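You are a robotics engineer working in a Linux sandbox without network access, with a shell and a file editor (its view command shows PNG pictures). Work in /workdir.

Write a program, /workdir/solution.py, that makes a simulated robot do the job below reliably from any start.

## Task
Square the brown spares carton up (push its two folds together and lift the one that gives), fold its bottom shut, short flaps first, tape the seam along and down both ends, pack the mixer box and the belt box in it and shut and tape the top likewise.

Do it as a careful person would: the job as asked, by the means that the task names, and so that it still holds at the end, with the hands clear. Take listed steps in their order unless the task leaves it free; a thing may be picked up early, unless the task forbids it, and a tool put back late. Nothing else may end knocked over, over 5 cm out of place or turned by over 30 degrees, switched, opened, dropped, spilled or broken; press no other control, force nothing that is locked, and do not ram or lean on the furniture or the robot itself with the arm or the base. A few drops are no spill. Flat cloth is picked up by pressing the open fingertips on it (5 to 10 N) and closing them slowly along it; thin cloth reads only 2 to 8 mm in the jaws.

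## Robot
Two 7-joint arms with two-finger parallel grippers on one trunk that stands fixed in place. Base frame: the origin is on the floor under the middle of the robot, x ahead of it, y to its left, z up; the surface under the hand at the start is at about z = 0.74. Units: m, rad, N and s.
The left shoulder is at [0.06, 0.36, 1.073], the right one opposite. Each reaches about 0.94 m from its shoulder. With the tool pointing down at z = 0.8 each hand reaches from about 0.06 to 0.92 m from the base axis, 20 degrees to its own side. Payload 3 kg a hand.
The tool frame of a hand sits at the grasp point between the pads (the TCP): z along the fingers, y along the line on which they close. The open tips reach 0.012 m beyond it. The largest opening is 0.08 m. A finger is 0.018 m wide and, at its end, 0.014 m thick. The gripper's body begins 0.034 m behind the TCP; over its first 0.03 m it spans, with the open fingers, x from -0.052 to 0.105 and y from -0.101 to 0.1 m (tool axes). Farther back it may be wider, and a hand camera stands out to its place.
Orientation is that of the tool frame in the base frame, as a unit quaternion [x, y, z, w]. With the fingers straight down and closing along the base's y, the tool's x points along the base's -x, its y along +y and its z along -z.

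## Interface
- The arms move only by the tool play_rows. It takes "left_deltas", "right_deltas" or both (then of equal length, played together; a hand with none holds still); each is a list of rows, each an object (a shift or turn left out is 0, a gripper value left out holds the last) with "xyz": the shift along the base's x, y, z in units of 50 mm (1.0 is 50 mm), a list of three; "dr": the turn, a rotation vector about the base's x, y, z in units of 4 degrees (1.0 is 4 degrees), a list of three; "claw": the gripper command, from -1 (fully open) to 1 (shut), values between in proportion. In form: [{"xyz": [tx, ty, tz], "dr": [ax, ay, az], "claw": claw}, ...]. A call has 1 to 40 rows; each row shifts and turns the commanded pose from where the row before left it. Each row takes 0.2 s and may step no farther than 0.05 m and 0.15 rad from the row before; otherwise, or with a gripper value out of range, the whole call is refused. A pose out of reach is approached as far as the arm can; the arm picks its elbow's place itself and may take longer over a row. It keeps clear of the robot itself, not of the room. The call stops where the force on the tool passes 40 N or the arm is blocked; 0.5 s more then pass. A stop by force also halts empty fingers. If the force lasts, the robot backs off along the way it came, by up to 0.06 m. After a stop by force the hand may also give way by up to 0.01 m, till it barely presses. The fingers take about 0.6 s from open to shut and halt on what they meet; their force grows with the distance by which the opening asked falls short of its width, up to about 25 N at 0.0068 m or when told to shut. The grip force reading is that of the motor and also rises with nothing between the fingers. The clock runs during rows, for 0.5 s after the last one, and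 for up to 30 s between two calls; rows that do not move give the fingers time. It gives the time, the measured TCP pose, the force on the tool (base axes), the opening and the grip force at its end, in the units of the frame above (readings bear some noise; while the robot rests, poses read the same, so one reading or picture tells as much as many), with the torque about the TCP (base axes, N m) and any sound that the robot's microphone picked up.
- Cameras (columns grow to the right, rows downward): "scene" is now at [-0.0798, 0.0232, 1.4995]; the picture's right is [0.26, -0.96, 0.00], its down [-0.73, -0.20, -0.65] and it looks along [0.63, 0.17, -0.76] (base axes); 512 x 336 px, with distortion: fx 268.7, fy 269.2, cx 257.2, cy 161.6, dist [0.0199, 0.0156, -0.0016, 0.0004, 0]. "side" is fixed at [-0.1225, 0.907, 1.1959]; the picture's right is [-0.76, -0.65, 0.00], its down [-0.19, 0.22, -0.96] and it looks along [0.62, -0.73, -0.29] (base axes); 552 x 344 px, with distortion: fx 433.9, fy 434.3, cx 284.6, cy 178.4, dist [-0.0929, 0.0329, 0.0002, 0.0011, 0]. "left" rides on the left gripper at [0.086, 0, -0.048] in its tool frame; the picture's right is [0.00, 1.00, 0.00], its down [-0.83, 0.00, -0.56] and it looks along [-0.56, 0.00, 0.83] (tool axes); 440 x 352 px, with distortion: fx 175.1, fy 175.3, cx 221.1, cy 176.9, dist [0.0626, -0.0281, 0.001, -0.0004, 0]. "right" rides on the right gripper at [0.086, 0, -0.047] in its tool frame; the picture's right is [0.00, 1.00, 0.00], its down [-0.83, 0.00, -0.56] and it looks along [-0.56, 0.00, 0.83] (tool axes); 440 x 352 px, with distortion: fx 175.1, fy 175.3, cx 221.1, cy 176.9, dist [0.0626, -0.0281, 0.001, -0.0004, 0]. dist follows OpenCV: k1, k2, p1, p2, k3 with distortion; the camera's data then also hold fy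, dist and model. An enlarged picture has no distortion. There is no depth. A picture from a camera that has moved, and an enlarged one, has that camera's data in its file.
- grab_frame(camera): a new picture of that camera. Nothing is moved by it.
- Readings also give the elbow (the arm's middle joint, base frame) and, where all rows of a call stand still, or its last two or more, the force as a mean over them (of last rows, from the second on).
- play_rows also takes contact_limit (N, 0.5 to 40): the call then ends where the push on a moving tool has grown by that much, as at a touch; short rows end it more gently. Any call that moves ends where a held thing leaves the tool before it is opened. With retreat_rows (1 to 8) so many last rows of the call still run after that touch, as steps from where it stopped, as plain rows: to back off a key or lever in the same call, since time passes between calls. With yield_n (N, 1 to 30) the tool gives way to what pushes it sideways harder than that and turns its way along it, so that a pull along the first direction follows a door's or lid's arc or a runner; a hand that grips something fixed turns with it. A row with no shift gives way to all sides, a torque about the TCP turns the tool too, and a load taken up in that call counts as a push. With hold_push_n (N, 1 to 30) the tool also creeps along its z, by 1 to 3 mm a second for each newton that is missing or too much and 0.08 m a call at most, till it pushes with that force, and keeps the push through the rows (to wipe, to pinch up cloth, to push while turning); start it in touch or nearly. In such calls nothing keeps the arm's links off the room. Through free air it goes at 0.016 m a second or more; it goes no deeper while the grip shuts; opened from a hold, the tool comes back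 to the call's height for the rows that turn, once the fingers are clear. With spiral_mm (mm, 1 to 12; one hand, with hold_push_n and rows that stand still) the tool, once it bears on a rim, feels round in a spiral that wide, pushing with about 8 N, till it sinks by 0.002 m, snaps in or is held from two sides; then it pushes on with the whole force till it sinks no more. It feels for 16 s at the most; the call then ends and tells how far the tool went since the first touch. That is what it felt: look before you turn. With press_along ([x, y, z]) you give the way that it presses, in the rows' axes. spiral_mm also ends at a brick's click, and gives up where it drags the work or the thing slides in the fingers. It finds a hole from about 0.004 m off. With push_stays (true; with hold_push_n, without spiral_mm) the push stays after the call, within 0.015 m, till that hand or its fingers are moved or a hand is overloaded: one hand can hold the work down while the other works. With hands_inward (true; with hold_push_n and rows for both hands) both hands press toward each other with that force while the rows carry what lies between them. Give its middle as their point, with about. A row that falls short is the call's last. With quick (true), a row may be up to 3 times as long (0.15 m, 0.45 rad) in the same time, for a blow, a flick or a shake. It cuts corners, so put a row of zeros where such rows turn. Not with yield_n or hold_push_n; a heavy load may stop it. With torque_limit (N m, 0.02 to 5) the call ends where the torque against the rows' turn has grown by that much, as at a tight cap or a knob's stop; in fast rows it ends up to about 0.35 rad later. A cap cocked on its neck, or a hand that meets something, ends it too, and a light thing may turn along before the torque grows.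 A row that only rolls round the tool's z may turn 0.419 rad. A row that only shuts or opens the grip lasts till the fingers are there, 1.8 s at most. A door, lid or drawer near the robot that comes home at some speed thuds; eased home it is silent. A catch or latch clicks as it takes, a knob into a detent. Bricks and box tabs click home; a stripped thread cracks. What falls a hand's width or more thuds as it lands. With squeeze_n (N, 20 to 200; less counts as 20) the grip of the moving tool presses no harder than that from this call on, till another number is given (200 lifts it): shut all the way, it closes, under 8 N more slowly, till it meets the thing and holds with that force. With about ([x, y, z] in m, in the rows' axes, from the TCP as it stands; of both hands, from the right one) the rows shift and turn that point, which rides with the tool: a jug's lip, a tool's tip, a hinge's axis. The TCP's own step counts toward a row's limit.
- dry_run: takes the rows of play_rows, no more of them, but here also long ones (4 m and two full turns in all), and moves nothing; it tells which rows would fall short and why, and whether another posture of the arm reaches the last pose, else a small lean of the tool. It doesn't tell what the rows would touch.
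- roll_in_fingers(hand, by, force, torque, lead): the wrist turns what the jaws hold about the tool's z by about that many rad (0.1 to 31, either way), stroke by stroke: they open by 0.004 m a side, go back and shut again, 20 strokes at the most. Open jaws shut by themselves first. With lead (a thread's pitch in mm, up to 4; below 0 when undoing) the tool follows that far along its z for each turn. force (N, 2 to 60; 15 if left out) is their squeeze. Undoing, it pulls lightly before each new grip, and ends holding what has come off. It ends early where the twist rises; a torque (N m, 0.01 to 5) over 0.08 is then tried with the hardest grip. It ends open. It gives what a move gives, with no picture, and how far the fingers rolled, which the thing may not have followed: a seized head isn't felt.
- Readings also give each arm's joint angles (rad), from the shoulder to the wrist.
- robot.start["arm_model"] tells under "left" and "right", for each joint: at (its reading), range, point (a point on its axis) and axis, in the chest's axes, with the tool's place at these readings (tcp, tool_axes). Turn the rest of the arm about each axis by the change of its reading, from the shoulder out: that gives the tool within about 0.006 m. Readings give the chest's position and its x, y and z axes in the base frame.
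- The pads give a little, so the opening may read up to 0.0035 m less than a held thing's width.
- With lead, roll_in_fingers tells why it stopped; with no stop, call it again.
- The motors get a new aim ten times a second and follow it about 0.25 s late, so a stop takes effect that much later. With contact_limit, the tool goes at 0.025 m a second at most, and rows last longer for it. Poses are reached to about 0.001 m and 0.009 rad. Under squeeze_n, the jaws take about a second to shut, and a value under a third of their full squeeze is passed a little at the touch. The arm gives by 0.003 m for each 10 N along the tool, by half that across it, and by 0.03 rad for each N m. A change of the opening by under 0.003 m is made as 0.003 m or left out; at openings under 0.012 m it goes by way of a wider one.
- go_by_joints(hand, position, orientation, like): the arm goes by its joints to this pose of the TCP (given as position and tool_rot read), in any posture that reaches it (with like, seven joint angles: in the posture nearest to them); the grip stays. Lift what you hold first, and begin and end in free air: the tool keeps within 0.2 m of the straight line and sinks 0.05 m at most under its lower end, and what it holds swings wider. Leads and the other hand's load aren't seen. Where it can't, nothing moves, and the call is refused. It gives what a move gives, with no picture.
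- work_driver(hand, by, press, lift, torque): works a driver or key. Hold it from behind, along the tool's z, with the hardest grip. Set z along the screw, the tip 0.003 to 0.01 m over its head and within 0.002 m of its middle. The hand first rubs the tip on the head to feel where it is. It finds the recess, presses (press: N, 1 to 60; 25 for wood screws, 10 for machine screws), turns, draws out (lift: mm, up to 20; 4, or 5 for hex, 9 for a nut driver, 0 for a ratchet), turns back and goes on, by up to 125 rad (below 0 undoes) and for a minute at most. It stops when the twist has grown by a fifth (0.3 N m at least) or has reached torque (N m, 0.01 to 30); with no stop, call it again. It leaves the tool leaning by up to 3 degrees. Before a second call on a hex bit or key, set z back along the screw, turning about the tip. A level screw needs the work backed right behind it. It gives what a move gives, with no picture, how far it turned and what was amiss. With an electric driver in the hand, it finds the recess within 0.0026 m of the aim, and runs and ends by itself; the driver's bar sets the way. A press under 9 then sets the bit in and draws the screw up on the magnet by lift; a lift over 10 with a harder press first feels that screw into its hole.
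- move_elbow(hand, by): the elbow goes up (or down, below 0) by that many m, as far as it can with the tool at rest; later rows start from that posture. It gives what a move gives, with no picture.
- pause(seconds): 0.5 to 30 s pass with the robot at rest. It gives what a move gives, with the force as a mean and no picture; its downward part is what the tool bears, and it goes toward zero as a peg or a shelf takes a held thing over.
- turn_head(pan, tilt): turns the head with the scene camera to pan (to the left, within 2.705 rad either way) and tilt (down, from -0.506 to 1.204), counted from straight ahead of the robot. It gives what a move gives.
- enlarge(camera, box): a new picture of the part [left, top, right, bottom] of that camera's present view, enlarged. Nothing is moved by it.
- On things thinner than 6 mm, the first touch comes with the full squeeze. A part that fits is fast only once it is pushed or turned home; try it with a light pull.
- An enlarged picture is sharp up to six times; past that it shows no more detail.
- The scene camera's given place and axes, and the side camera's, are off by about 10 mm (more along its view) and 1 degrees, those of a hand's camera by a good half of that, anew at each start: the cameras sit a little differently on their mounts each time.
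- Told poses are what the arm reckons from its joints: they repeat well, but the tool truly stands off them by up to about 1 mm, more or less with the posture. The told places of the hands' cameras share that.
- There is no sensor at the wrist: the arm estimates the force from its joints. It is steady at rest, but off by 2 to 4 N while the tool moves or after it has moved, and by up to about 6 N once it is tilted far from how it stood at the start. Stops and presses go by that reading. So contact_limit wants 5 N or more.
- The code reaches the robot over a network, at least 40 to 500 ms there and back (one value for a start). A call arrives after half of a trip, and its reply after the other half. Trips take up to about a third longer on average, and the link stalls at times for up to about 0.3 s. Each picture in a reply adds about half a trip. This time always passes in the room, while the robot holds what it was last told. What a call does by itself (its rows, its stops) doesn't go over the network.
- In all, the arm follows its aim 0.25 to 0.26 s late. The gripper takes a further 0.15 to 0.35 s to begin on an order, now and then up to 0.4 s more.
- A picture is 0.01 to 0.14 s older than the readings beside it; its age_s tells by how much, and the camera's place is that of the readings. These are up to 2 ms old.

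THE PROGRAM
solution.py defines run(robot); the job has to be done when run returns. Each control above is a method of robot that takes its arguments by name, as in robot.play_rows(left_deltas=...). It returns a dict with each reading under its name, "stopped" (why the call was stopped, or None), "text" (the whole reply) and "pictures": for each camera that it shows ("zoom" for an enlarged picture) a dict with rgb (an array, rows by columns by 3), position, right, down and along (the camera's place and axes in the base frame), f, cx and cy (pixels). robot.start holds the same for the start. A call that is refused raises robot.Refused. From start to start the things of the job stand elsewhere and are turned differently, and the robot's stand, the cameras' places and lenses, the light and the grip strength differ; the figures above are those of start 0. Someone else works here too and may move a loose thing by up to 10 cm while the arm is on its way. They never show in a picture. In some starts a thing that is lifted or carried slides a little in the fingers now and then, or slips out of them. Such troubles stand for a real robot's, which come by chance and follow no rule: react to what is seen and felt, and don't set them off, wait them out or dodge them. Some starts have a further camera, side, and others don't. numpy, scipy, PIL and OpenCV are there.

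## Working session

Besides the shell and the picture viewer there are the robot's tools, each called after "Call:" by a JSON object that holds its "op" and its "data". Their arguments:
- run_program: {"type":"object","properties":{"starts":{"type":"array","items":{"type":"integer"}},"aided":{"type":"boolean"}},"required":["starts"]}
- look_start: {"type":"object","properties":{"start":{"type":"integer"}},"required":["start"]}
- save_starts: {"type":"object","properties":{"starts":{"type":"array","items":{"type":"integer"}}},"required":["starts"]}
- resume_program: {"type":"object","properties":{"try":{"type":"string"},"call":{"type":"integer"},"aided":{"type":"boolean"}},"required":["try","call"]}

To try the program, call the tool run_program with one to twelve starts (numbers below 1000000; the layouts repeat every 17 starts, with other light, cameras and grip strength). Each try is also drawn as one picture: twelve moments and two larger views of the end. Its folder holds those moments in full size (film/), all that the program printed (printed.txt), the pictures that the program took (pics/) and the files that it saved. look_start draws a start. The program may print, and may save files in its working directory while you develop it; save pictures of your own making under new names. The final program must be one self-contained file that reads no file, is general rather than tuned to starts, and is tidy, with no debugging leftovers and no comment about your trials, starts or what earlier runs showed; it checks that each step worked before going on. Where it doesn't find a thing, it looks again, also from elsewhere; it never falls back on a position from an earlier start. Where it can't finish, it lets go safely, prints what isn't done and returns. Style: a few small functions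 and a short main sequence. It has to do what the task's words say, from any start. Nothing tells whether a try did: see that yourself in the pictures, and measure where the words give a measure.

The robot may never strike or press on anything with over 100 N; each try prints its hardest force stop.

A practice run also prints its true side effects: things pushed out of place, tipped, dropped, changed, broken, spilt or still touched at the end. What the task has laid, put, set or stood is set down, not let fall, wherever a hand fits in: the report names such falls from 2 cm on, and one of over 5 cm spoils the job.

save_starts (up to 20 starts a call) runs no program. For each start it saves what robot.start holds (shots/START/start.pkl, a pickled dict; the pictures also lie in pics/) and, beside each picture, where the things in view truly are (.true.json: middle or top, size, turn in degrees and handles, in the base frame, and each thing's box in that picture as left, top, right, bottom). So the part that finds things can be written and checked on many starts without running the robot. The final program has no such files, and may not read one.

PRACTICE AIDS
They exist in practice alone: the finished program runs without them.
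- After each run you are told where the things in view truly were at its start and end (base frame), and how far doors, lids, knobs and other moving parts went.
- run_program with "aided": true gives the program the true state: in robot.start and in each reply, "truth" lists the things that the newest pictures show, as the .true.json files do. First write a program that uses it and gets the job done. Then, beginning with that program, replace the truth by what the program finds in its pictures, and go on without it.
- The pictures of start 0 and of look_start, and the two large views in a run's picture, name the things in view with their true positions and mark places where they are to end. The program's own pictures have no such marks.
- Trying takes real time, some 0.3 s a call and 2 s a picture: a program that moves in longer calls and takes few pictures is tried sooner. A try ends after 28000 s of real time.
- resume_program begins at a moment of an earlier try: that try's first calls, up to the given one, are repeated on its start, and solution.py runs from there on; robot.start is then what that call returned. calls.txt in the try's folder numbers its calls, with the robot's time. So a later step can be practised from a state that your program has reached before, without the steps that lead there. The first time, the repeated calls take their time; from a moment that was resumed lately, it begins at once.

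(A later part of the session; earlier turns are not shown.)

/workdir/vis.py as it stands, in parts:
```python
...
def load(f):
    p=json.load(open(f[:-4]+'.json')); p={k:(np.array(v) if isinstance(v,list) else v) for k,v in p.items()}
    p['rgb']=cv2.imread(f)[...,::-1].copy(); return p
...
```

Call:
{"op": "resume_program", "data": {"try": "036_start1", "call": 76, "aided": true}}

```text
start 1: the program ran to its end; ended at 321 s after 21 calls; force stops 0; side effects: none; picture: runs/039_start1/film.png
truly, at the start (base frame, m): brown spares carton middle [0.585, -0.035, 0.742], turned -90.0 degrees; mixer box middle [0.559, 0.243, 0.759], turned 63.0 degrees; brown spares carton inside top [0.54, -0.035, 0.818], turned -90.0 degrees; belt box middle [0.736, 0.246, 0.757], turned 80.0 degrees; brown spares carton back wall middle [0.585, -0.185, 0.751], turned to 178.0 degrees (shut 90.0, open 0.0); brown spares carton back top flap middle [0.674, -0.185, 0.751], turned to 0.0 degrees (shut 90.0, open 0.0); brown spares carton right wall middle [0.585, -0.22, 0.744], turned to 2.0 degrees (shut 90.0, open 0.0); brown spares carton right top flap middle [0.67, -0.22, 0.744], turned to -0.0 degrees (shut 90.0, open 0.0); brown spares carton back bottom flap middle [0.496, -0.185, 0.751], turned to 0.0 degrees (shut 90.0, open 0.0); brown spares carton front top flap middle [0.674, -0.035, 0.742], turned to 0.0 degrees (shut 90.0, open 0.0); brown spares carton left wall middle [0.585, 0.0, 0.748], turned to 2.0 degrees (shut 90.0, open 0.0); brown spares carton right bottom flap middle [0.5, -0.22, 0.744], turned to -0.0 degrees (shut 90.0, open 0.0); brown spares carton left top flap middle [0.67, 0.0, 0.748], turned to 0.0 degrees (shut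 90.0, open 0.0); brown spares carton front bottom flap middle [0.496, -0.035, 0.742], turned to 0.0 degrees (shut 90.0, open 0.0); brown spares carton left bottom flap middle [0.5, 0.0, 0.748], turned to 0.0 degrees (shut 90.0, open 0.0); red tape gun middle [0.619, -0.436, 0.769], turned 10.0 degrees
truly, at the end (base frame, m): brown spares carton middle [0.551, -0.184, 0.792], turned 169.0 degrees; mixer box middle [0.559, 0.243, 0.759], turned 63.0 degrees; belt box middle [0.736, 0.246, 0.757], turned 80.0 degrees; brown spares carton front top flap middle [0.551, -0.184, 0.881], turned to 0.8 degrees (shut 90.0, open 0.0); brown spares carton back top flap middle [0.578, -0.034, 0.881], turned to 1.4 degrees (shut 90.0, open 0.0); red tape gun middle [0.62, -0.437, 0.769], turned 10.0 degrees; brown spares carton right top flap middle [0.455, -0.087, 0.877], turned to 0.0 degrees (shut 90.0, open 0.0); brown spares carton back wall middle [0.578, -0.033, 0.792], turned to 90.9 degrees (shut 90.0, open 0.0); brown spares carton left top flap middle [0.674, -0.13, 0.877], turned to -0.2 degrees (shut 90.0, open 0.0); brown spares carton right wall middle [0.455, -0.087, 0.792], turned to 89.1 degrees (shut 90.0, open 0.0)
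truly, parts that move: brown spares carton back wall turns from 90 (shut) to 0 (open) degrees: 178 at the start, 90.9 to 178 on the way, 90.9 at the end; brown spares carton back top flap turns from 90 (shut) to 0 (open) degrees: 0 at the start, 0 to 1.9 on the way, 1.4 at the end; brown spares carton right wall turns from 90 (shut) to 0 (open) degrees: 2 at the start, 2 to 89.1 on the way, 89.1 at the end; brown spares carton right top flap turns from 90 (shut) to 0 (open) degrees: -0 at the start, -0 to -0 on the way, 0 at the end; brown spares carton back bottom flap turns from 90 (shut) to 0 (open) degrees: 0 at the start, 0 to 90.3 on the way, 90.1 at the end; brown spares carton front top flap turns from 90 (shut) to 0 (open) degrees: 0 at the start, 0 to 0.9 on the way, 0.8 at the end; brown spares carton left wall turns from 90 (shut) to 0 (open) degrees: 2 at the start, 2 to 89.1 on the way, 89.1 at the end; brown spares carton right bottom flap turns from 90 (shut) to 0 (open) degrees: -0 at the start, -0 to -0 on the way, -0 at the end
  q [-0.06 -0.3   0.31  2.33  0.1   1.11  0.19] [ 0.22 -0.35 -0.37  2.36 -0.14  1.11 -0.07]
squeezed t274 L [-1. 12.  1.] R [  2. -12.   1.] | Bb=90 Bt=1 fbf=90 lbf=90 lw=89 [0.542, -0.181, 0.866] y-9 t90
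turned t281 L [ 0.  8. -2.] R [ 0. -8. -1.] | Bb=90 fbf=90 lbf=90 lw=89 [0.577, -0.186, 0.862] y119 t89
down t282 L [ 1. 11.  4.] R [ 0. -9.  5.] | Bb=90 fbf=90 lbf=90 lw=89 [0.578, -0.186, 0.854] y108 t89
rolled t286 L [ 0.  2. -2.] R [ 2.  1. -1.] | Bb=90 fbf=90 lbf=90 lw=89 [0.577, -0.186, 0.853] y81 t89
at flap t302 L [-0. -1.  0.] R [5. 2. 0.] | Bb=90 fbf=90 lbf=90 lw=89 [0.577, -0.186, 0.853] y81 t89
0.0031
hang t309 L [-0.  0.  1.] R [-0. -1. -2.] | Bb=90 fbf=90 lbf=89 ltf=-3 lw=89 [0.553, -0.185, 0.799] y169 t90
down t310 L [-0.  0.  1.] R [-0. -1.  4.] | Bb=90 fbf=90 lbf=89 lw=89 [0.551, -0.184, 0.792] y169 t90
free t314 L [0. 1. 1.] R [ 1. -2. -1.] | Bb=90 fbf=90 lbf=89 lw=89 [0.551, -0.184, 0.792] y169 t90
  q [-0.03 -0.3   0.28  2.33  0.09  1.11  0.19] [-0.14  0.46  0.58  1.72 -0.28  1.06 -0.86]
  q [-0.03 -0.3   0.28  2.33  0.09  1.11  0.19] [-0.17 -0.32 -0.    2.36 -0.    1.1  -0.18]
[ 0.554 -0.105  0.74 ] -10.999999999999998
```

```bash
cd /workdir && wc -l core.py skills.py aid.py && cat core.py
```

```text
  119 core.py
  207 skills.py
   41 aid.py
  367 total
import cv2
import numpy as np
from scipy.optimize import least_squares
from scipy.spatial.transform import Rotation

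X, Y, Z = np.eye(3)
HANDS = ("left", "right")
TABLE = 0.74
TIP = 0.012                      # the fingertips stand this far beyond the TCP
LENGTH, WIDTH, WALL, FLAP, CARD = 0.22, 0.15, 0.102, 0.075, 0.003


class Trouble(Exception):
    """A step did not work."""


def cs(degrees):
    return np.cos(np.radians(degrees)), np.sin(np.radians(degrees))


def shift(x=0.0, y=0.0, z=0.0):
    T = np.eye(4)
    T[:3, 3] = x, y, z
    return T


def turn(axis, degrees):
    T = np.eye(4)
    T[:3, :3] = Rotation.from_rotvec(np.radians(degrees) * axis).as_matrix()
    return T


def spot(x, y, yaw):
    """A frame on the table top."""
    return shift(x, y, TABLE) @ turn(Z, yaw)


def yaw_of(T):
    return np.degrees(np.arctan2(T[1, 0], T[0, 0]))


def wrap(degrees, period=360):
    return (degrees + period / 2) % period - period / 2


def tips(x, y, z, camera, lean=0.0):
    """The tool pointing down with its fingertips at x, y, z, its camera on the bearing
    `camera`, and leaning toward the camera by `lean`."""
    return shift(x, y, z) @ turn(Z, camera) @ turn(Y, lean) @ turn(X, 180) @ shift(z=-TIP)


def step_between(A, B):
    return B[:3, 3] - A[:3, 3], Rotation.from_matrix(B[:3, :3] @ A[:3, :3].T).as_rotvec()


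class Arms:
    """Moves the hands through absolute poses."""

    def __init__(self, robot):
        self.robot, self.now, self.sounds = robot, dict(robot.start), []
        self.aim = {hand: self.pose(hand) for hand in HANDS}

    def note(self, reply):
        self.now.update(reply)
        self.sounds += str(reply.get("heard") or "").replace(",", " ").split()
        return reply

    def pose(self, hand):
        T = shift(*self.now[hand + "_position"])
        T[:3, :3] = Rotation.from_quat(self.now[hand + "_tool_rot"]).as_matrix()
        return T

    def force(self, hand):
        return np.array(self.now[hand + "_force"])

    def rows(self, paths, step, swing):
        rows = {hand: [] for hand in paths}
        for i in range(max(map(len, paths.values()))):
            goals = {hand: path[min(i, len(path) - 1)] for hand, path in paths.items()}
            steps = {hand: step_between(self.aim[hand], goal) for hand, goal in goals.items()}
            n = 1 + int(max(max(np.linalg.norm(d) / step, np.linalg.norm(r) / swing) for d, r in steps.values()))
            for hand, (d, r) in steps.items():
                rows[hand] += [{"xyz": list(d / n / 0.05), "dr": list(np.degrees(r) / n / 4)} for _ in range(n)]
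            self.aim.update(goals)
        return rows

    def move(self, step=0.04, swing=0.13, gap=None, settle=0, **paths_and_options):
        paths = {hand: paths_and_options.pop(hand) for hand in HANDS if hand in paths_and_options}
        rows = self.rows(paths, step, swing)
        for played in rows.values():
            played += [{"xyz": [0, 0, 0]} for _ in range(settle)]
            if gap is not None:
                played[0]["claw"] = 1 - gap / 0.04
        for i in range(0, len(played), 40):
            part = {hand + "_deltas": rows[hand][i:i + 40] for hand in rows}
            reply = self.note(self.robot.play_rows(**part, **paths_and_options))
            if reply["stopped"]:
                break
        off = max(np.linalg.norm(step_between(self.aim[hand], self.pose(hand))[0]) for hand in rows)
        short = "short" in reply["text"] and off > 0.004
        if reply["stopped"] or short or off > 0.02 or "hold_push_n" in paths_and_options:
            self.aim.update({hand: self.pose(hand) for hand in rows})
        if (reply["stopped"] and "contact_limit" not in paths_and_options) or short or (off > 0.02 and not reply["stopped"]):
            print(reply["text"][-900:])
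            raise Trouble(reply["stopped"] or "a pose was out of reach")
        return not reply["stopped"]

    def both(self, frame, path, **options):
        """The left hand follows the path, the right one its image half a turn about the frame's z."""
        return self.move(left=[frame @ T for T in path], right=[frame @ turn(Z, 180) @ T for T in path], **options)

    def grip(self, hand, gap):
        self.note(self.robot.play_rows(**{hand + "_deltas": [{"claw": 1 - gap / 0.04}]}))
        return self.now[hand + "_finger_gap"]

    def wait(self, seconds):
        self.note(self.robot.pause(seconds=seconds))
```

```bash
cd /workdir && cat skills.py && cat aid.py && cat mk.sh && ls runs | tail -5 && tail -5 runs/039*/calls.txt
```

```text
PARK = {"left": tips(0.5, 0.24, 1.08, 180), "right": tips(0.5, -0.44, 1.08, 180)}
POSTURE = {"left": [-0.14, -0.2, -0.12, 2.3, 0.0, 1.0, -0.25], "right": [-0.1, -0.2, -0.08, 2.3, 0.0, 1.0, -0.18]}
FLAT = LENGTH + WIDTH
UPSIDE_DOWN, UPRIGHT = 0.177, 0.105          # height of the long flaps' creases over the table


def park(arms):
    arms.move(**{hand: [PARK[hand]] for hand in HANDS})
    for hand in HANDS:
        if np.abs(np.subtract(arms.now[hand + "_joint angles"], POSTURE[hand])).max() > 0.35:
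            arms.note(arms.robot.go_by_joints(hand=hand, position=list(PARK[hand][:3, 3]), orientation=[0, 1, 0, 0], like=POSTURE[hand]))
            arms.aim[hand] = PARK[hand]


def drag_flat(arms, start, goal):
    press = lambda z: tips(-0.12, 0, z, 180)
    arms.both(start, [press(0.12), press(0.018)], gap=0.06)
    arms.both(start, [press(0.0045)], step=0.004, settle=2); say(arms, 'pressed')
    d, r = step_between(start, goal)
    way = [shift(*(k * d)) @ start @ turn(Z, k * np.degrees(r[2])) for k in np.linspace(0, 1, 9)[1:]]
    arms.move(left=[F @ press(0.0045) for F in way], right=[F @ turn(Z, 180) @ press(0.0045) for F in way], step=0.015, swing=0.06, settle=2); say(arms, 'dragged')
    arms.both(goal, [press(0.1)])


def square_up(arms, flat):
    base = flat @ shift(-FLAT / 2)

    def stop(inward, z=0.0015):
        return base @ tips(inward - 0.009, 0, z, 180)

    def behind(angle):
        return stop(0.002 - max(0, 0.043 - 0.059 / np.tan(np.radians(angle))))

    def lifter(angle, inward=0.0, lean=0.0, press=0.0):
        c, s = cs(angle)
        fold = shift(LENGTH + (WIDTH - press) * c - inward, 0, CARD + (WIDTH - press) * s)
        return base @ fold @ tips(0, 0, 0, 0, -lean) @ shift(0.009 + 0.003 * min(1, angle / 60), 0, 0.007 if angle else 0.0015)

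    beside = lifter(0, -0.012)
    arms.move(left=[stop(-0.012, 0.1), stop(-0.012, 0.018)], right=[shift(z=0.1) @ beside, shift(z=0.017) @ beside], gap=0.06)
    arms.move(left=[stop(-0.012), stop(0.012)], right=[beside, lifter(0, 0.012)], step=0.004, settle=2); say(arms, 'push')
    stages = [(7, 0.012, 0), (12, 0.008, 0), (20, 0.005, 0), (28, 0.003, 5), (36, 0.002, 10), (45, 0.002, 15)]
    arms.move(left=[stop(inward) for _, inward, _ in stages], right=[lifter(*stage) for stage in stages], step=0.005); say(arms, 45)
    stages = [(52, 20, 0), (60, 25, 0), (70, 32, 0), (80, 40, 0.001), (85, 45, 0.002), (90, 45, 0.004)]
    arms.move(left=[behind(angle) for angle, _, _ in stages], right=[lifter(angle, 0.002, lean, press) for angle, lean, press in stages], step=0.006, settle=2); say(arms, 90)
    arms.move(left=[stop(-0.05, 0.008), stop(-0.07, 0.03), stop(-0.19, 0.15)]); say(arms, 'left away')
    arms.move(right=[lifter(angle, 0, 45, 0.005) for angle in (95, 102, 110)], step=0.008); say(arms, 110)
    arms.move(right=[lifter(angle, 0, 45, 0.005) for angle in (118, 125, 130, 133)], step=0.008); say(arms, 135)
    arms.wait(15); say(arms, 'held')
    back = [(130, 0.005), (125, 0.005), (118, 0.004), (110, 0.003), (102, 0.002), (95, 0), (90, -0.004), (88, -0.02), (88, -0.08)]
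    arms.move(right=[lifter(angle, min(0, press / 2), 45, press) for angle, press in back], step=0.01); say(arms, 'done')


def swing_up(arms, hand, lying, long, high, goal):
    """Stands a lying carton on its far end by its upper near flap. lying: x along that flap's crease, y to the far end."""
    hold = shift(0, 0.016 - long / 2, (high - CARD) / 2) @ turn(X, -90) @ turn(Z, 180 * (hand == "left"))
    grasp = lying @ shift(z=high / 2) @ hold
    arms.move(**{hand: [shift(z=0.08) @ grasp @ shift(z=-0.06), grasp @ shift(z=-0.045), grasp]}, gap=0.05); say(arms, 'at flap')
    print(arms.grip(hand, 0))
    d, yaw = step_between(lying, goal)[0], wrap(yaw_of(goal) - yaw_of(lying))
    way = [shift(z=0.015) @ grasp]
    for k in np.linspace(0, 1, 10)[1:]:
        c, s = cs(90 * k)
        way.append(shift(*(k * d)) @ lying @ shift(z=0.015 + (long * s + high * c) / 2) @ turn(Z, k * yaw) @ turn(X, -90 * k) @ hold)
    arms.move(**{hand: way}, step=0.025, swing=0.1, settle=2); say(arms, 'hang')
    arms.move(**{hand: [shift(z=-0.015) @ way[-1]]}, step=0.004); say(arms, 'down')
    arms.grip(hand, 0.05)
    arms.move(**{hand: [shift(z=0.08) @ way[-1]]}); say(arms, 'free')


def stand_up(arms, tube, goal):
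    swing_up(arms, "left", tube, WALL + 2 * FLAP, WIDTH + 2 * CARD, goal)


def on_flap(crease, angle, along, lean, pad, face=1):
    """Where the fingertips' middle is, (outward, up), when they touch a flap `along` from its crease."""
    c, s = cs(angle)
    off = face * (pad * abs(cs(angle + lean)[0]) + (CARD if face > 0 else 0))
    return crease[0] - along * s + off * c, crease[1] + along * c + off * s


def fold_short_flaps(arms, carton, rim):
    lean, carton = 12, carton @ turn(Z, 180)

    def straddle(angle, out=0.0, up=0.0):
        x, z = on_flap((LENGTH / 2, rim - 0.004), angle, np.interp(angle, [10, 75], [0.064, 0.042]), lean, 0.007)
        return shift(x + out, 0, z + up) @ turn(Y, lean) @ shift(0.047) @ tips(0, 0, 0, 270)

    arms.both(carton, [straddle(0, 0.015, 0.04)], gap=0.08)
    arms.both(carton, [straddle(0, 0.015)] + [straddle(angle) for angle in range(0, 91, 10)], step=0.01); say(arms, 90)
    arms.both(carton, [straddle(angle) for angle in (105, 120, 135, 148, 158)], step=0.008); say(arms, 158)
    arms.wait(5)
    arms.both(carton, [straddle(angle) for angle in (135, 110, 90)] + [straddle(80, 0.005, 0.01), straddle(80, 0.02, 0.11)], step=0.015); say(arms, 'shorts')


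def long_flap_tips(rim, angle, lean, face=1, off=0.0, up=0.0):
    y, z = on_flap((WIDTH / 2, rim), angle, 0.053, lean, 0.009, face)
    return tips(0, y + off, z + up, 90, lean)


def fold_long_flaps(arms, carton, rim, start=0):
    lean = lambda angle: np.interp(angle, [-50, 0], [50, 32])
    push = lambda angle, off=0.0, up=0.0: long_flap_tips(rim, angle, lean(angle), 1, off, up)
    arms.both(carton, [push(start, 0.04, 0.09), push(start, 0.04)], gap=0.06)
    arms.both(carton, [push(angle) for angle in range(start, 91, 15)] + [push(95)], step=0.01, swing=0.08); say(arms, 'longs down')
    arms.wait(20)
    arms.both(carton, [push(angle) for angle in (75, 60, 45)] + [push(30, 0.01), push(30, 0.02, 0.1)], step=0.015); say(arms, 'longs')


def spread_long_flaps(arms, carton):
    push = lambda angle, off=0.0, up=0.0: long_flap_tips(UPRIGHT, angle, 22, -1, off, up)
    arms.both(carton, [push(0, -0.018, 0.09)], gap=0.06)
    arms.both(carton, [push(0, -0.018)] + [push(-angle) for angle in range(0, 106, 15)], step=0.01); say(arms, 'spread down')
    arms.wait(3)
    arms.both(carton, [push(-angle) for angle in (80, 55, 35)] + [push(-25, 0, 0.1)], step=0.015); say(arms, 'spread')


GRIP_AT = 0.045
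ROLLER = (0.235 - GRIP_AT, -0.0345)


def take_gun(arms, gun):
    grasp = gun @ tips(GRIP_AT, 0, 0.015, 180)
    arms.move(right=[shift(z=0.15) @ grasp, shift(z=0.04) @ grasp], gap=0.06)
    arms.move(right=[grasp], step=0.015)
    print('gap', arms.grip("right", 0))
    arms.move(right=[shift(z=0.03) @ grasp], step=0.01)
    arms.move(right=[shift(z=0.26) @ grasp])
    return grasp


def return_gun(arms, grasp):
    arms.move(right=[shift(z=0.26) @ grasp, shift(z=0.02) @ grasp])
    arms.move(right=[grasp], step=0.004); say(arms, 'gun down')
    arms.grip("right", 0.06)
    arms.move(right=[shift(z=0.15) @ grasp])


def gun_pose(lid, x, z, lean):
    """The roller's middle at x, z of the lid; lean: of the handle from upright, in the way of travel."""
    return lid @ shift(x, 0.002, z) @ turn(Y, -lean) @ turn(X, -90) @ turn(Z, -90) @ shift(ROLLER[0], -ROLLER[1])


def tape_seam(arms, carton, rim):
    lid = carton @ shift(z=rim + CARD)
    end, r = LENGTH / 2 + CARD, 0.008
    G = lambda x, z, lean: gun_pose(lid, x, z, lean)
    clamp = lambda z: lid @ tips(-0.06, 0, z + 0.002, 180, 12)
    steady = lambda z: lid @ tips(0.02, 0.056, z + 0.005, 90, 35)
    tsay = lambda tag: gsay(arms, tag, lid)
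    arms.move(right=[G(0, 0.1, 0), G(end + 0.027, 0.1, 0), G(end + 0.027, 0.02, 0)])
    arms.move(left=[shift(z=0.06) @ PARK['left'], clamp(0.12), clamp(0.055)], gap=0.065)
    arms.move(left=[clamp(-0.006)], step=0.008, settle=2); tsay('clamp')
    arms.move(right=[G(end + 0.022, -0.05, -5)], step=0.02, settle=2); tsay('near')
    arms.move(right=[G(end + r, -0.05, -5)], step=0.003, settle=2); tsay('press')
    corner = lambda a: (end - 0.002 + (r + 0.002) * cs(a)[0], -0.002 + (r + 0.002) * cs(a)[1])
    arms.move(right=[G(*corner(a), -5) for a in range(0, 91, 15)] + [G(0.07, r, -5)], step=0.004, settle=2); tsay('top')
    arms.move(left=[clamp(0.06), steady(0.06), steady(0.01)], step=0.03)
    arms.move(left=[steady(-0.006)], step=0.004, settle=2); tsay('steady')
    arms.move(right=[G(0, r, 10), G(0.002 - end, r, 30)], step=0.006, settle=2); tsay('top')
    arms.move(right=[G(-corner(a)[0], corner(a)[1], 30 + (90 - a) / 8) for a in range(75, -1, -15)] + [G(-end - r, -0.05, 45)], step=0.004, settle=2); tsay('down')
    for lean in (38, 32):
        c, s = cs(90 - lean)
        arms.move(right=[G(-end - r - max(0, -0.013 * c + 0.0255 * s - 0.012), -0.05, lean)], swing=0.03, settle=2); tsay(lean)
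    arms.move(right=[G(-end - 0.04, -0.05, 32)], step=0.005, settle=2); tsay('off')
    arms.move(right=[G(-end - 0.04, 0.08, 5), G(-0.05, 0.1, 0)]); tsay('away')
    arms.move(left=[steady(0.08), PARK['left']])


def turn_over(arms, carton, goal):
    """A quarter turn between the two hands, then another by a top flap."""
    long, high = LENGTH + 2 * CARD, UPSIDE_DOWN + CARD

    def hand(side, angle, out, up=0.0):
        c, s = cs(angle)
        middle = carton @ shift(z=up + (high * c + long * s) / 2) @ turn(Y, angle)
        return middle @ shift(-0.05, 0, 0.055) @ turn(Y, -40) @ tips(0, side * (WIDTH / 2 + CARD + out), 0, -side * 90, -87)

    def play(way, **options):
        return arms.move(left=[hand(1, *q) for q in way], right=[hand(-1, *q) for q in way], **options)

    play([(0, 0.06, 0.12), (0, 0.04), (0, 0.018)], gap=0.04)
    play([(0, -0.003)], step=0.004, settle=2); say(arms, 'squeezed')
    play([(angle, -0.003, 0.01) for angle in range(0, 91, 10)], step=0.015, swing=0.08, settle=2); say(arms, 'turned')
    play([(90, -0.003)], step=0.004); say(arms, 'down')
    play([(90, 0.02)], step=0.008)
    play([(90, 0.05, 0.03), (90, 0.06, 0.12)]); say(arms, 'rolled')
    park(arms)
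    swing_up(arms, "right", carton @ turn(Z, -90), high, long, goal @ turn(Z, -90))


def pack(arms, box, height, carton, floor):
    lean = -12
    box = box @ turn(Z, 180 * (abs(wrap(yaw_of(box) - 110)) > 90))
    hold = tips(0, 0, height - 0.014, 0, lean)
    arms.move(left=[shift(z=0.2) @ box @ hold, shift(z=0.04) @ box @ hold], gap=0.08)
    arms.move(left=[box @ hold], step=0.012)
    print('gap', arms.grip("left", 0))
    goal = carton @ shift(z=floor) @ turn(Z, 90) @ hold
    over = shift(z=0.205 - floor) @ goal
    arms.move(left=[shift(z=0.205) @ box @ hold, over], settle=2); say(arms, 'over')
    arms.move(left=[shift(z=0.02) @ goal], step=0.015, settle=2); say(arms, 'in')
    arms.move(left=[goal], step=0.004, settle=2); say(arms, 'down'); zoom(arms, 'side', carton @ shift(z=0.12), 0.15)
    arms.grip("left", 0.075)
    arms.move(left=[over], step=0.02); say(arms, 'out')


np.set_printoptions(precision=3, suppress=True, linewidth=200)
TRUTH = {}
CAMS = {}
_note = Arms.note
def _note2(self, reply):
    for t in reply.get('truth') or []: TRUTH[t['name'].replace('brown spares carton', '').strip() or 'carton'] = t
    return _note(self, reply)
Arms.note = _note2
def snap(arms, cam='scene'):
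    CAMS[cam] = arms.note(arms.robot.grab_frame(camera=cam))['pictures'][cam]; return CAMS[cam]
def zoom(arms, cam, T, r):
    if cam not in arms.robot.start['pictures'] and cam not in CAMS:
        try: snap(arms, cam)
        except Exception: return
    if cam in HANDS or cam not in CAMS: snap(arms, cam)
    pic = CAMS[cam]; P = T[:3, 3] - pic['position']; d = P @ pic['along']; f = pic['f']
    u, v, k = pic['cx'] + f * (P @ pic['right']) / d, pic['cy'] + f * (P @ pic['down']) / d, r * f / d; h, w = pic['rgb'].shape[:2]
    try: return arms.note(arms.robot.enlarge(camera=cam, box=[int(max(0, u - k * 1.4)), int(max(0, v - k)), int(min(w, u + k * 1.4)), int(min(h, v + k))]))
    except Exception as e: print('no zoom')
def state(arms):
    T = {t['name'].replace('brown spares carton', '').strip() or 'carton': t for t in arms.now.get('truth') or []}
    ab = lambda n: ''.join(w[0] for w in n.split()).replace('bbf', 'Bb').replace('btf', 'Bt')
    a = ' '.join('%s=%d' % (ab(n), t['now']) for n, t in sorted(T.items()) if 'now' in t and abs(t['now']) >= 1.5 and n not in ('back wall', 'right wall'))
    c = T.get('carton'); return a + ('' if c is None else ' %s y%d t%d' % (c['centre'], c['yaw'], c['tilt']))
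def say(arms, tag):
    print(tag, 't%.0f' % arms.now['time_s'], 'L', arms.force('left').round(), 'R', arms.force('right').round(), '|', state(arms), *[s for s in arms.sounds if s != 'rip']); arms.sounds.clear()
def gsay(arms, tag, lid):
    c = (np.linalg.inv(lid) @ arms.pose('right') @ shift(-ROLLER[0], ROLLER[1]))[:3, 3] * 1e3
    print(tag, 'roller', c.round(1), 'F', (arms.force('right') @ lid[:3, :3]).round(1), arms.now['right_finger_gap'], 'LF', arms.force('left').round(), *arms.sounds); arms.sounds.clear()
def t_flat():
    c = TRUTH['carton']; return spot(*c['centre'][:2], c['yaw']) @ shift(0.075)
def t_tube():
    c = TRUTH['carton']; return spot(*c['centre'][:2], c['yaw'])
def t_carton():
    c = TRUTH['carton']; p = TRUTH['inside']['top']
    return spot(*p[:2], wrap(c['yaw'], 180))
def t_gun():
    g = TRUTH['red tape gun']; return spot(*g['handles'][0][:2], g['yaw'])
def t_box(name):
    g = TRUTH[name]; return spot(*g['centre'][:2], g['yaw'])
def joints(arms): print('  q', np.array(arms.now['left_joint angles']).round(2), np.array(arms.now['right_joint angles']).round(2))
#!/bin/bash
cd /workdir; cat core.py skills.py aid.py - > solution.py
035_start1
036_start1
037_start1
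038_start1
039_start1
93 314.2 s play_rows
94 317.3 s play_rows
95 318.5 s go_by_joints
96 320.1 s go_by_joints
97 320.5 s grab_frame
```

```bash
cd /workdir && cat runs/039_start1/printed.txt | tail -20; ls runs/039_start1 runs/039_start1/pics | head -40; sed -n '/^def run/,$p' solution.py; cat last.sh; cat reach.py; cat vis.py
```

```text
  q [-0.06 -0.3   0.31  2.33  0.1   1.11  0.19] [ 0.22 -0.35 -0.37  2.36 -0.14  1.11 -0.07]
squeezed t274 L [-1. 12.  1.] R [  2. -12.   1.] | Bb=90 Bt=1 fbf=90 lbf=90 lw=89 [0.542, -0.181, 0.866] y-9 t90
turned t281 L [ 0.  8. -2.] R [ 0. -8. -1.] | Bb=90 fbf=90 lbf=90 lw=89 [0.577, -0.186, 0.862] y119 t89
down t282 L [ 1. 11.  4.] R [ 0. -9.  5.] | Bb=90 fbf=90 lbf=90 lw=89 [0.578, -0.186, 0.854] y108 t89
rolled t286 L [ 0.  2. -2.] R [ 2.  1. -1.] | Bb=90 fbf=90 lbf=90 lw=89 [0.577, -0.186, 0.853] y81 t89
at flap t302 L [-0. -1.  0.] R [5. 2. 0.] | Bb=90 fbf=90 lbf=90 lw=89 [0.577, -0.186, 0.853] y81 t89
0.0031
hang t309 L [-0.  0.  1.] R [-0. -1. -2.] | Bb=90 fbf=90 lbf=89 ltf=-3 lw=89 [0.553, -0.185, 0.799] y169 t90
down t310 L [-0.  0.  1.] R [-0. -1.  4.] | Bb=90 fbf=90 lbf=89 lw=89 [0.551, -0.184, 0.792] y169 t90
free t314 L [0. 1. 1.] R [ 1. -2. -1.] | Bb=90 fbf=90 lbf=89 lw=89 [0.551, -0.184, 0.792] y169 t90
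  q [-0.03 -0.3   0.28  2.33  0.09  1.11  0.19] [-0.14  0.46  0.58  1.72 -0.28  1.06 -0.86]
  q [-0.03 -0.3   0.28  2.33  0.09  1.11  0.19] [-0.17 -0.32 -0.    2.36 -0.    1.1  -0.18]
[ 0.554 -0.105  0.74 ] -10.999999999999998
runs/039_start1:
calls.txt
film
film.png
pics
printed.txt
solution.py

runs/039_start1/pics:
111_side.json
111_side.png
112_scene.json
112_scene.png
134_scene.json
134_scene.png
def run(robot):
    arms=Arms(robot); snap(arms,'side'); snap(arms); C=t_carton(); joints(arms)
    try:
        turn_over(arms,C,spot(0.565,-0.11,-10)); joints(arms); park(arms); joints(arms); snap(arms); C=t_carton(); print(C[:3,3],yaw_of(C))
        if TRUTH['inside']['top'][2]>0.8: return
        spread_long_flaps(arms,C); park(arms); zoom(arms,'scene',C@shift(z=0.1),0.15); say(arms,'end')
    except Trouble as e: print(e); return
#!/bin/bash
# last.sh cols width pattern [n]
d=$(ls -d /workdir/runs/* | tail -n 1); echo $d; tail -n 1 $d/calls.txt
python3 /workdir/mont.py $1 $2 $(ls $d/pics/*$3.png | tail -n ${4:-12})
"""offline reach check: fake arms record paths; best of a few seed postures"""
import numpy as np, sys
from kin import Arm
exec(open('core.py').read()); exec(open('skills.py').read())
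park=say=gsay=zoom=joints=lambda *a,**k:None
ARM={h:Arm(h) for h in HANDS}
for a in ARM.values(): a.lim[3,0]=0.55
class Fake:
    def __init__(s): s.W={h:[] for h in HANDS}; s.now={'left_finger_gap':0,'right_finger_gap':0}
    def move(s,**k):
        P={h:k[h] for h in HANDS if h in k}; n=max(map(len,P.values()))
        for i in range(n):
            for h in HANDS: s.W[h].append(P[h][min(i,len(P[h])-1)] if h in P else None)
        return True
    both=Arms.both
    def grip(s,*a): return 0
    def wait(s,*a): pass
def follow(h,W,swivel):
    a=ARM[h]; W=[T for T in W if T is not None]
    if not W: return None
    sg=1 if h=='left' else -1
    d=W[0][:2,3]-[0.06,0.36*sg]; b=np.arctan2(d[1],d[0]); best=None
    for q7 in (-2.5,-0.8,0.9):
        q=np.array([b-swivel,0.1,swivel,2.0,0,1.1,q7]); p0,R0=a.fk(q)[:2]
        if Rotation.from_matrix(W[0][:3,:3]@R0.T).magnitude()>2.2: continue
        Q=a.follow(q,[(T[:3,3],T[:3,:3]) for T in W],null=0.05)
        err=max(np.linalg.norm(a.fk(q)[0]-T[:3,3]) for q,T in zip(Q,W))
        m=np.minimum(Q-a.lim[:,0],a.lim[:,1]-Q); i=np.unravel_index(m.argmin(),m.shape); v=m.min() if err<0.002 else -9
        if best is None or v>best[0]: best=(v,i[1]+1,i[0],Q)
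    return best or (-9,0,0,None)
def check(fn,*args,**kw):
    f=Fake(); fn(f,*args,**kw); out=[]
    for h in HANDS:
        r=[follow(h,f.W[h],s) for s in (0,)]
        r=r[0]
        out.append('      -    ' if r is None else '%5.2f j%d w%-2d'%r[:3])
    return ' '.join(out)
np.seterr(all='ignore')
def chain(h,q):
    p,R,P,A=ARM[h].fk(q); z=R[:,2]; K=[P[0],P[3],P[4],p-0.222*z,p-0.11*z]
    return np.vstack([np.linspace(a,b,6) for a,b in zip(K,K[1:])])
def check(fn,*args,**kw):
    f=Fake(); fn(f,*args,**kw); out=[]; Q={}
    for h in HANDS:
        r=follow(h,f.W[h],0); out.append('     -     ' if r is None else '%5.2f j%d w%-2d'%r[:3])
        if r and r[3] is not None:
            k=np.cumsum([T is not None for T in f.W[h]])-1; Q[h]=[r[3][i] if i>=0 else None for i in k]
    if len(Q)==2:
        D=[np.linalg.norm(chain('left',a)[:,None]-chain('right',b)[None],axis=2).min() for a,b in zip(Q['left'],Q['right']) if a is not None and b is not None]
        out.append('d%.2f'%min(D))
    return ' '.join(out)
import json,cv2,numpy as np
def load(f):
    p=json.load(open(f[:-4]+'.json')); p={k:(np.array(v) if isinstance(v,list) else v) for k,v in p.items()}
    p['rgb']=cv2.imread(f)[...,::-1].copy(); return p
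def ray(p,uv):
    uv=np.atleast_2d(np.array(uv,float))
    K=np.array([[p['f'],0,p['cx']],[0,p.get('fy',p['f']),p['cy']],[0,0,1]])
    n=cv2.undistortPoints(uv[:,None],K,np.array(p.get('dist',np.zeros(5)),float))[:,0]
    return p['along']+n[:,:1]*p['right']+n[:,1:]*p['down']
def hit(p,uv,n,d):
    r=ray(p,uv); n=np.array(n,float); return p['position']+r*((d-p['position']@n)/(r@n))[:,None]
def proj(pic,P):
    P=np.atleast_2d(P)-pic['position']
    x=P@pic['right']/(P@pic['along']); y=P@pic['down']/(P@pic['along'])
    if 'dist' in pic:
        k1,k2,p1,p2,k3=pic['dist']; r2=x*x+y*y; k=1+k1*r2+k2*r2*r2+k3*r2**3
        x,y=x*k+2*p1*x*y+p2*(r2+2*x*x), y*k+p1*(r2+2*y*y)+2*p2*x*y
    return np.column_stack([pic['cx']+pic['f']*x,pic['cy']+pic.get('fy',pic['f'])*y])
def ortho(p,o,ex,ey,w,h,res):
    g=np.mgrid[0:h,0:w]; P=np.array(o)+g[1][...,None]*res*np.array(ex)+g[0][...,None]*res*np.array(ey)
    uv=proj(p,P.reshape(-1,3)).reshape(h,w,2).astype(np.float32)
    return cv2.remap(p['rgb'],uv[...,0],uv[...,1],cv2.INTER_CUBIC)
```

```bash
cd /workdir && python3 -c "
import json
t=json.load(open('shots/1/pics/000_scene.true.json'))
for x in (t if isinstance(t,list) else t.get('things',t)): print(x)
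"; cat layouts.py
```

```text
{'name': 'brown spares carton', 'centre': [0.585, -0.035, 0.742], 'size': [0.22, 0.101, 0.004], 'yaw': -90.0, 'tilt': 0, 'foot_top_z': [0.74, 0.743]}
{'name': 'mixer box', 'centre': [0.559, 0.243, 0.759], 'size': [0.13, 0.05, 0.038], 'yaw': 63.0, 'tilt': 0, 'foot_top_z': [0.74, 0.778], 'box': [199, 160, 227, 181]}
{'name': 'brown spares carton inside', 'top': [0.54, -0.035, 0.818], 'size': [0.208, 0.138], 'yaw': -90.0}
{'name': 'belt box', 'centre': [0.736, 0.246, 0.757], 'size': [0.1, 0.054, 0.034], 'yaw': 80.0, 'tilt': 0, 'foot_top_z': [0.74, 0.774], 'box': [207, 140, 227, 153]}
{'name': 'brown spares carton back wall', 'centre': [0.585, -0.185, 0.751], 'moves': 'turns', 'axis': [-1.0, 0.0, 0.0], 'pivot': [0.585, -0.295, 0.749], 'now': 178.0, 'shut_open': [90.0, 0.0], 'box': [275, 161, 322, 177]}
{'name': 'brown spares carton back top flap', 'centre': [0.674, -0.185, 0.751], 'handles': [[0.704, -0.185, 0.751]], 'moves': 'turns', 'axis': [0.0, 1.0, 0.0], 'pivot': [0.636, -0.185, 0.751], 'now': 0.0, 'shut_open': [90.0, 0.0], 'box': [275, 151, 318, 162]}
{'name': 'brown spares carton right wall', 'centre': [0.585, -0.22, 0.744], 'moves': 'turns', 'axis': [-1.0, 0.0, 0.0], 'pivot': [0.585, -0.145, 0.743], 'now': 2.0, 'shut_open': [90.0, 0.0]}
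{'name': 'brown spares carton right top flap', 'centre': [0.67, -0.22, 0.744], 'handles': [[0.7, -0.22, 0.744]], 'moves': 'turns', 'axis': [0.0, -1.0, 0.03], 'pivot': [0.632, -0.22, 0.744], 'now': -0.0, 'shut_open': [90.0, 0.0]}
{'name': 'brown spares carton back bottom flap', 'centre': [0.496, -0.185, 0.751], 'handles': [[0.466, -0.221, 0.751]], 'moves': 'turns', 'axis': [0.0, -1.0, 0.0], 'pivot': [0.534, -0.185, 0.751], 'now': 0.0, 'shut_open': [90.0, 0.0], 'box': [277, 176, 324, 191]}
{'name': 'brown spares carton front top flap', 'centre': [0.674, -0.035, 0.742], 'handles': [[0.704, -0.035, 0.742]], 'moves': 'turns', 'axis': [0.0, -1.0, 0.0], 'pivot': [0.636, -0.035, 0.742], 'now': 0.0, 'shut_open': [90.0, 0.0]}
{'name': 'brown spares carton left wall', 'centre': [0.585, 0.0, 0.748], 'moves': 'turns', 'axis': [-1.0, 0.0, 0.0], 'pivot': [0.585, -0.075, 0.749], 'now': 2.0, 'shut_open': [90.0, 0.0], 'box': [246, 162, 276, 176]}
{'name': 'brown spares carton right bottom flap', 'centre': [0.5, -0.22, 0.744], 'handles': [[0.47, -0.196, 0.744]], 'moves': 'turns', 'axis': [0.0, 1.0, -0.03], 'pivot': [0.538, -0.22, 0.744], 'now': -0.0, 'shut_open': [90.0, 0.0]}
{'name': 'brown spares carton left top flap', 'centre': [0.67, 0.0, 0.748], 'handles': [[0.7, 0.0, 0.748]], 'moves': 'turns', 'axis': [0.0, 1.0, -0.03], 'pivot': [0.632, 0.0, 0.748], 'now': 0.0, 'shut_open': [90.0, 0.0], 'box': [247, 152, 275, 162]}
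{'name': 'brown spares carton front bottom flap', 'centre': [0.496, -0.035, 0.742], 'handles': [[0.466, 0.0, 0.742]], 'moves': 'turns', 'axis': [0.0, 1.0, 0.0], 'pivot': [0.534, -0.035, 0.742], 'now': 0.0, 'shut_open': [90.0, 0.0], 'box': [246, 177, 292, 191]}
{'name': 'brown spares carton left bottom flap', 'centre': [0.5, 0.0, 0.748], 'handles': [[0.47, -0.024, 0.749]], 'moves': 'turns', 'axis': [0.0, -1.0, 0.03], 'pivot': [0.538, 0.0, 0.748], 'now': 0.0, 'shut_open': [90.0, 0.0], 'box': [246, 176, 276, 189]}
{'name': 'red tape gun', 'centre': [0.619, -0.436, 0.769], 'size': [0.307, 0.125, 0.058], 'yaw': 10.0, 'tilt': 0, 'foot_top_z': [0.74, 0.798], 'handles': [[0.53, -0.47, 0.769]], 'box': [331, 138, 370, 188]}
import json,glob,numpy as np
L={}
for i in range(17):
    T={}
    for f in glob.glob('/workdir/shots/%d/pics/*.true.json'%i):
        for t in json.load(open(f))['things']: T[t['name']]=t
    L[i]=T
if __name__=='__main__':
    for i,T in L.items():
        s='%2d'%i
        for k in ('brown spares carton','mixer box','belt box','red tape gun','leaflet'):
            t=T.get(k); s+=' | %s'%('%.2f %5.2f %4d'%(*t['centre'][:2],t['yaw']) if t else '      -        ')
        print(s,[(k,T[k]['centre'][:2]) for k in T if 'carton' not in k and k not in ('mixer box','belt box','red tape gun','leaflet')])
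```

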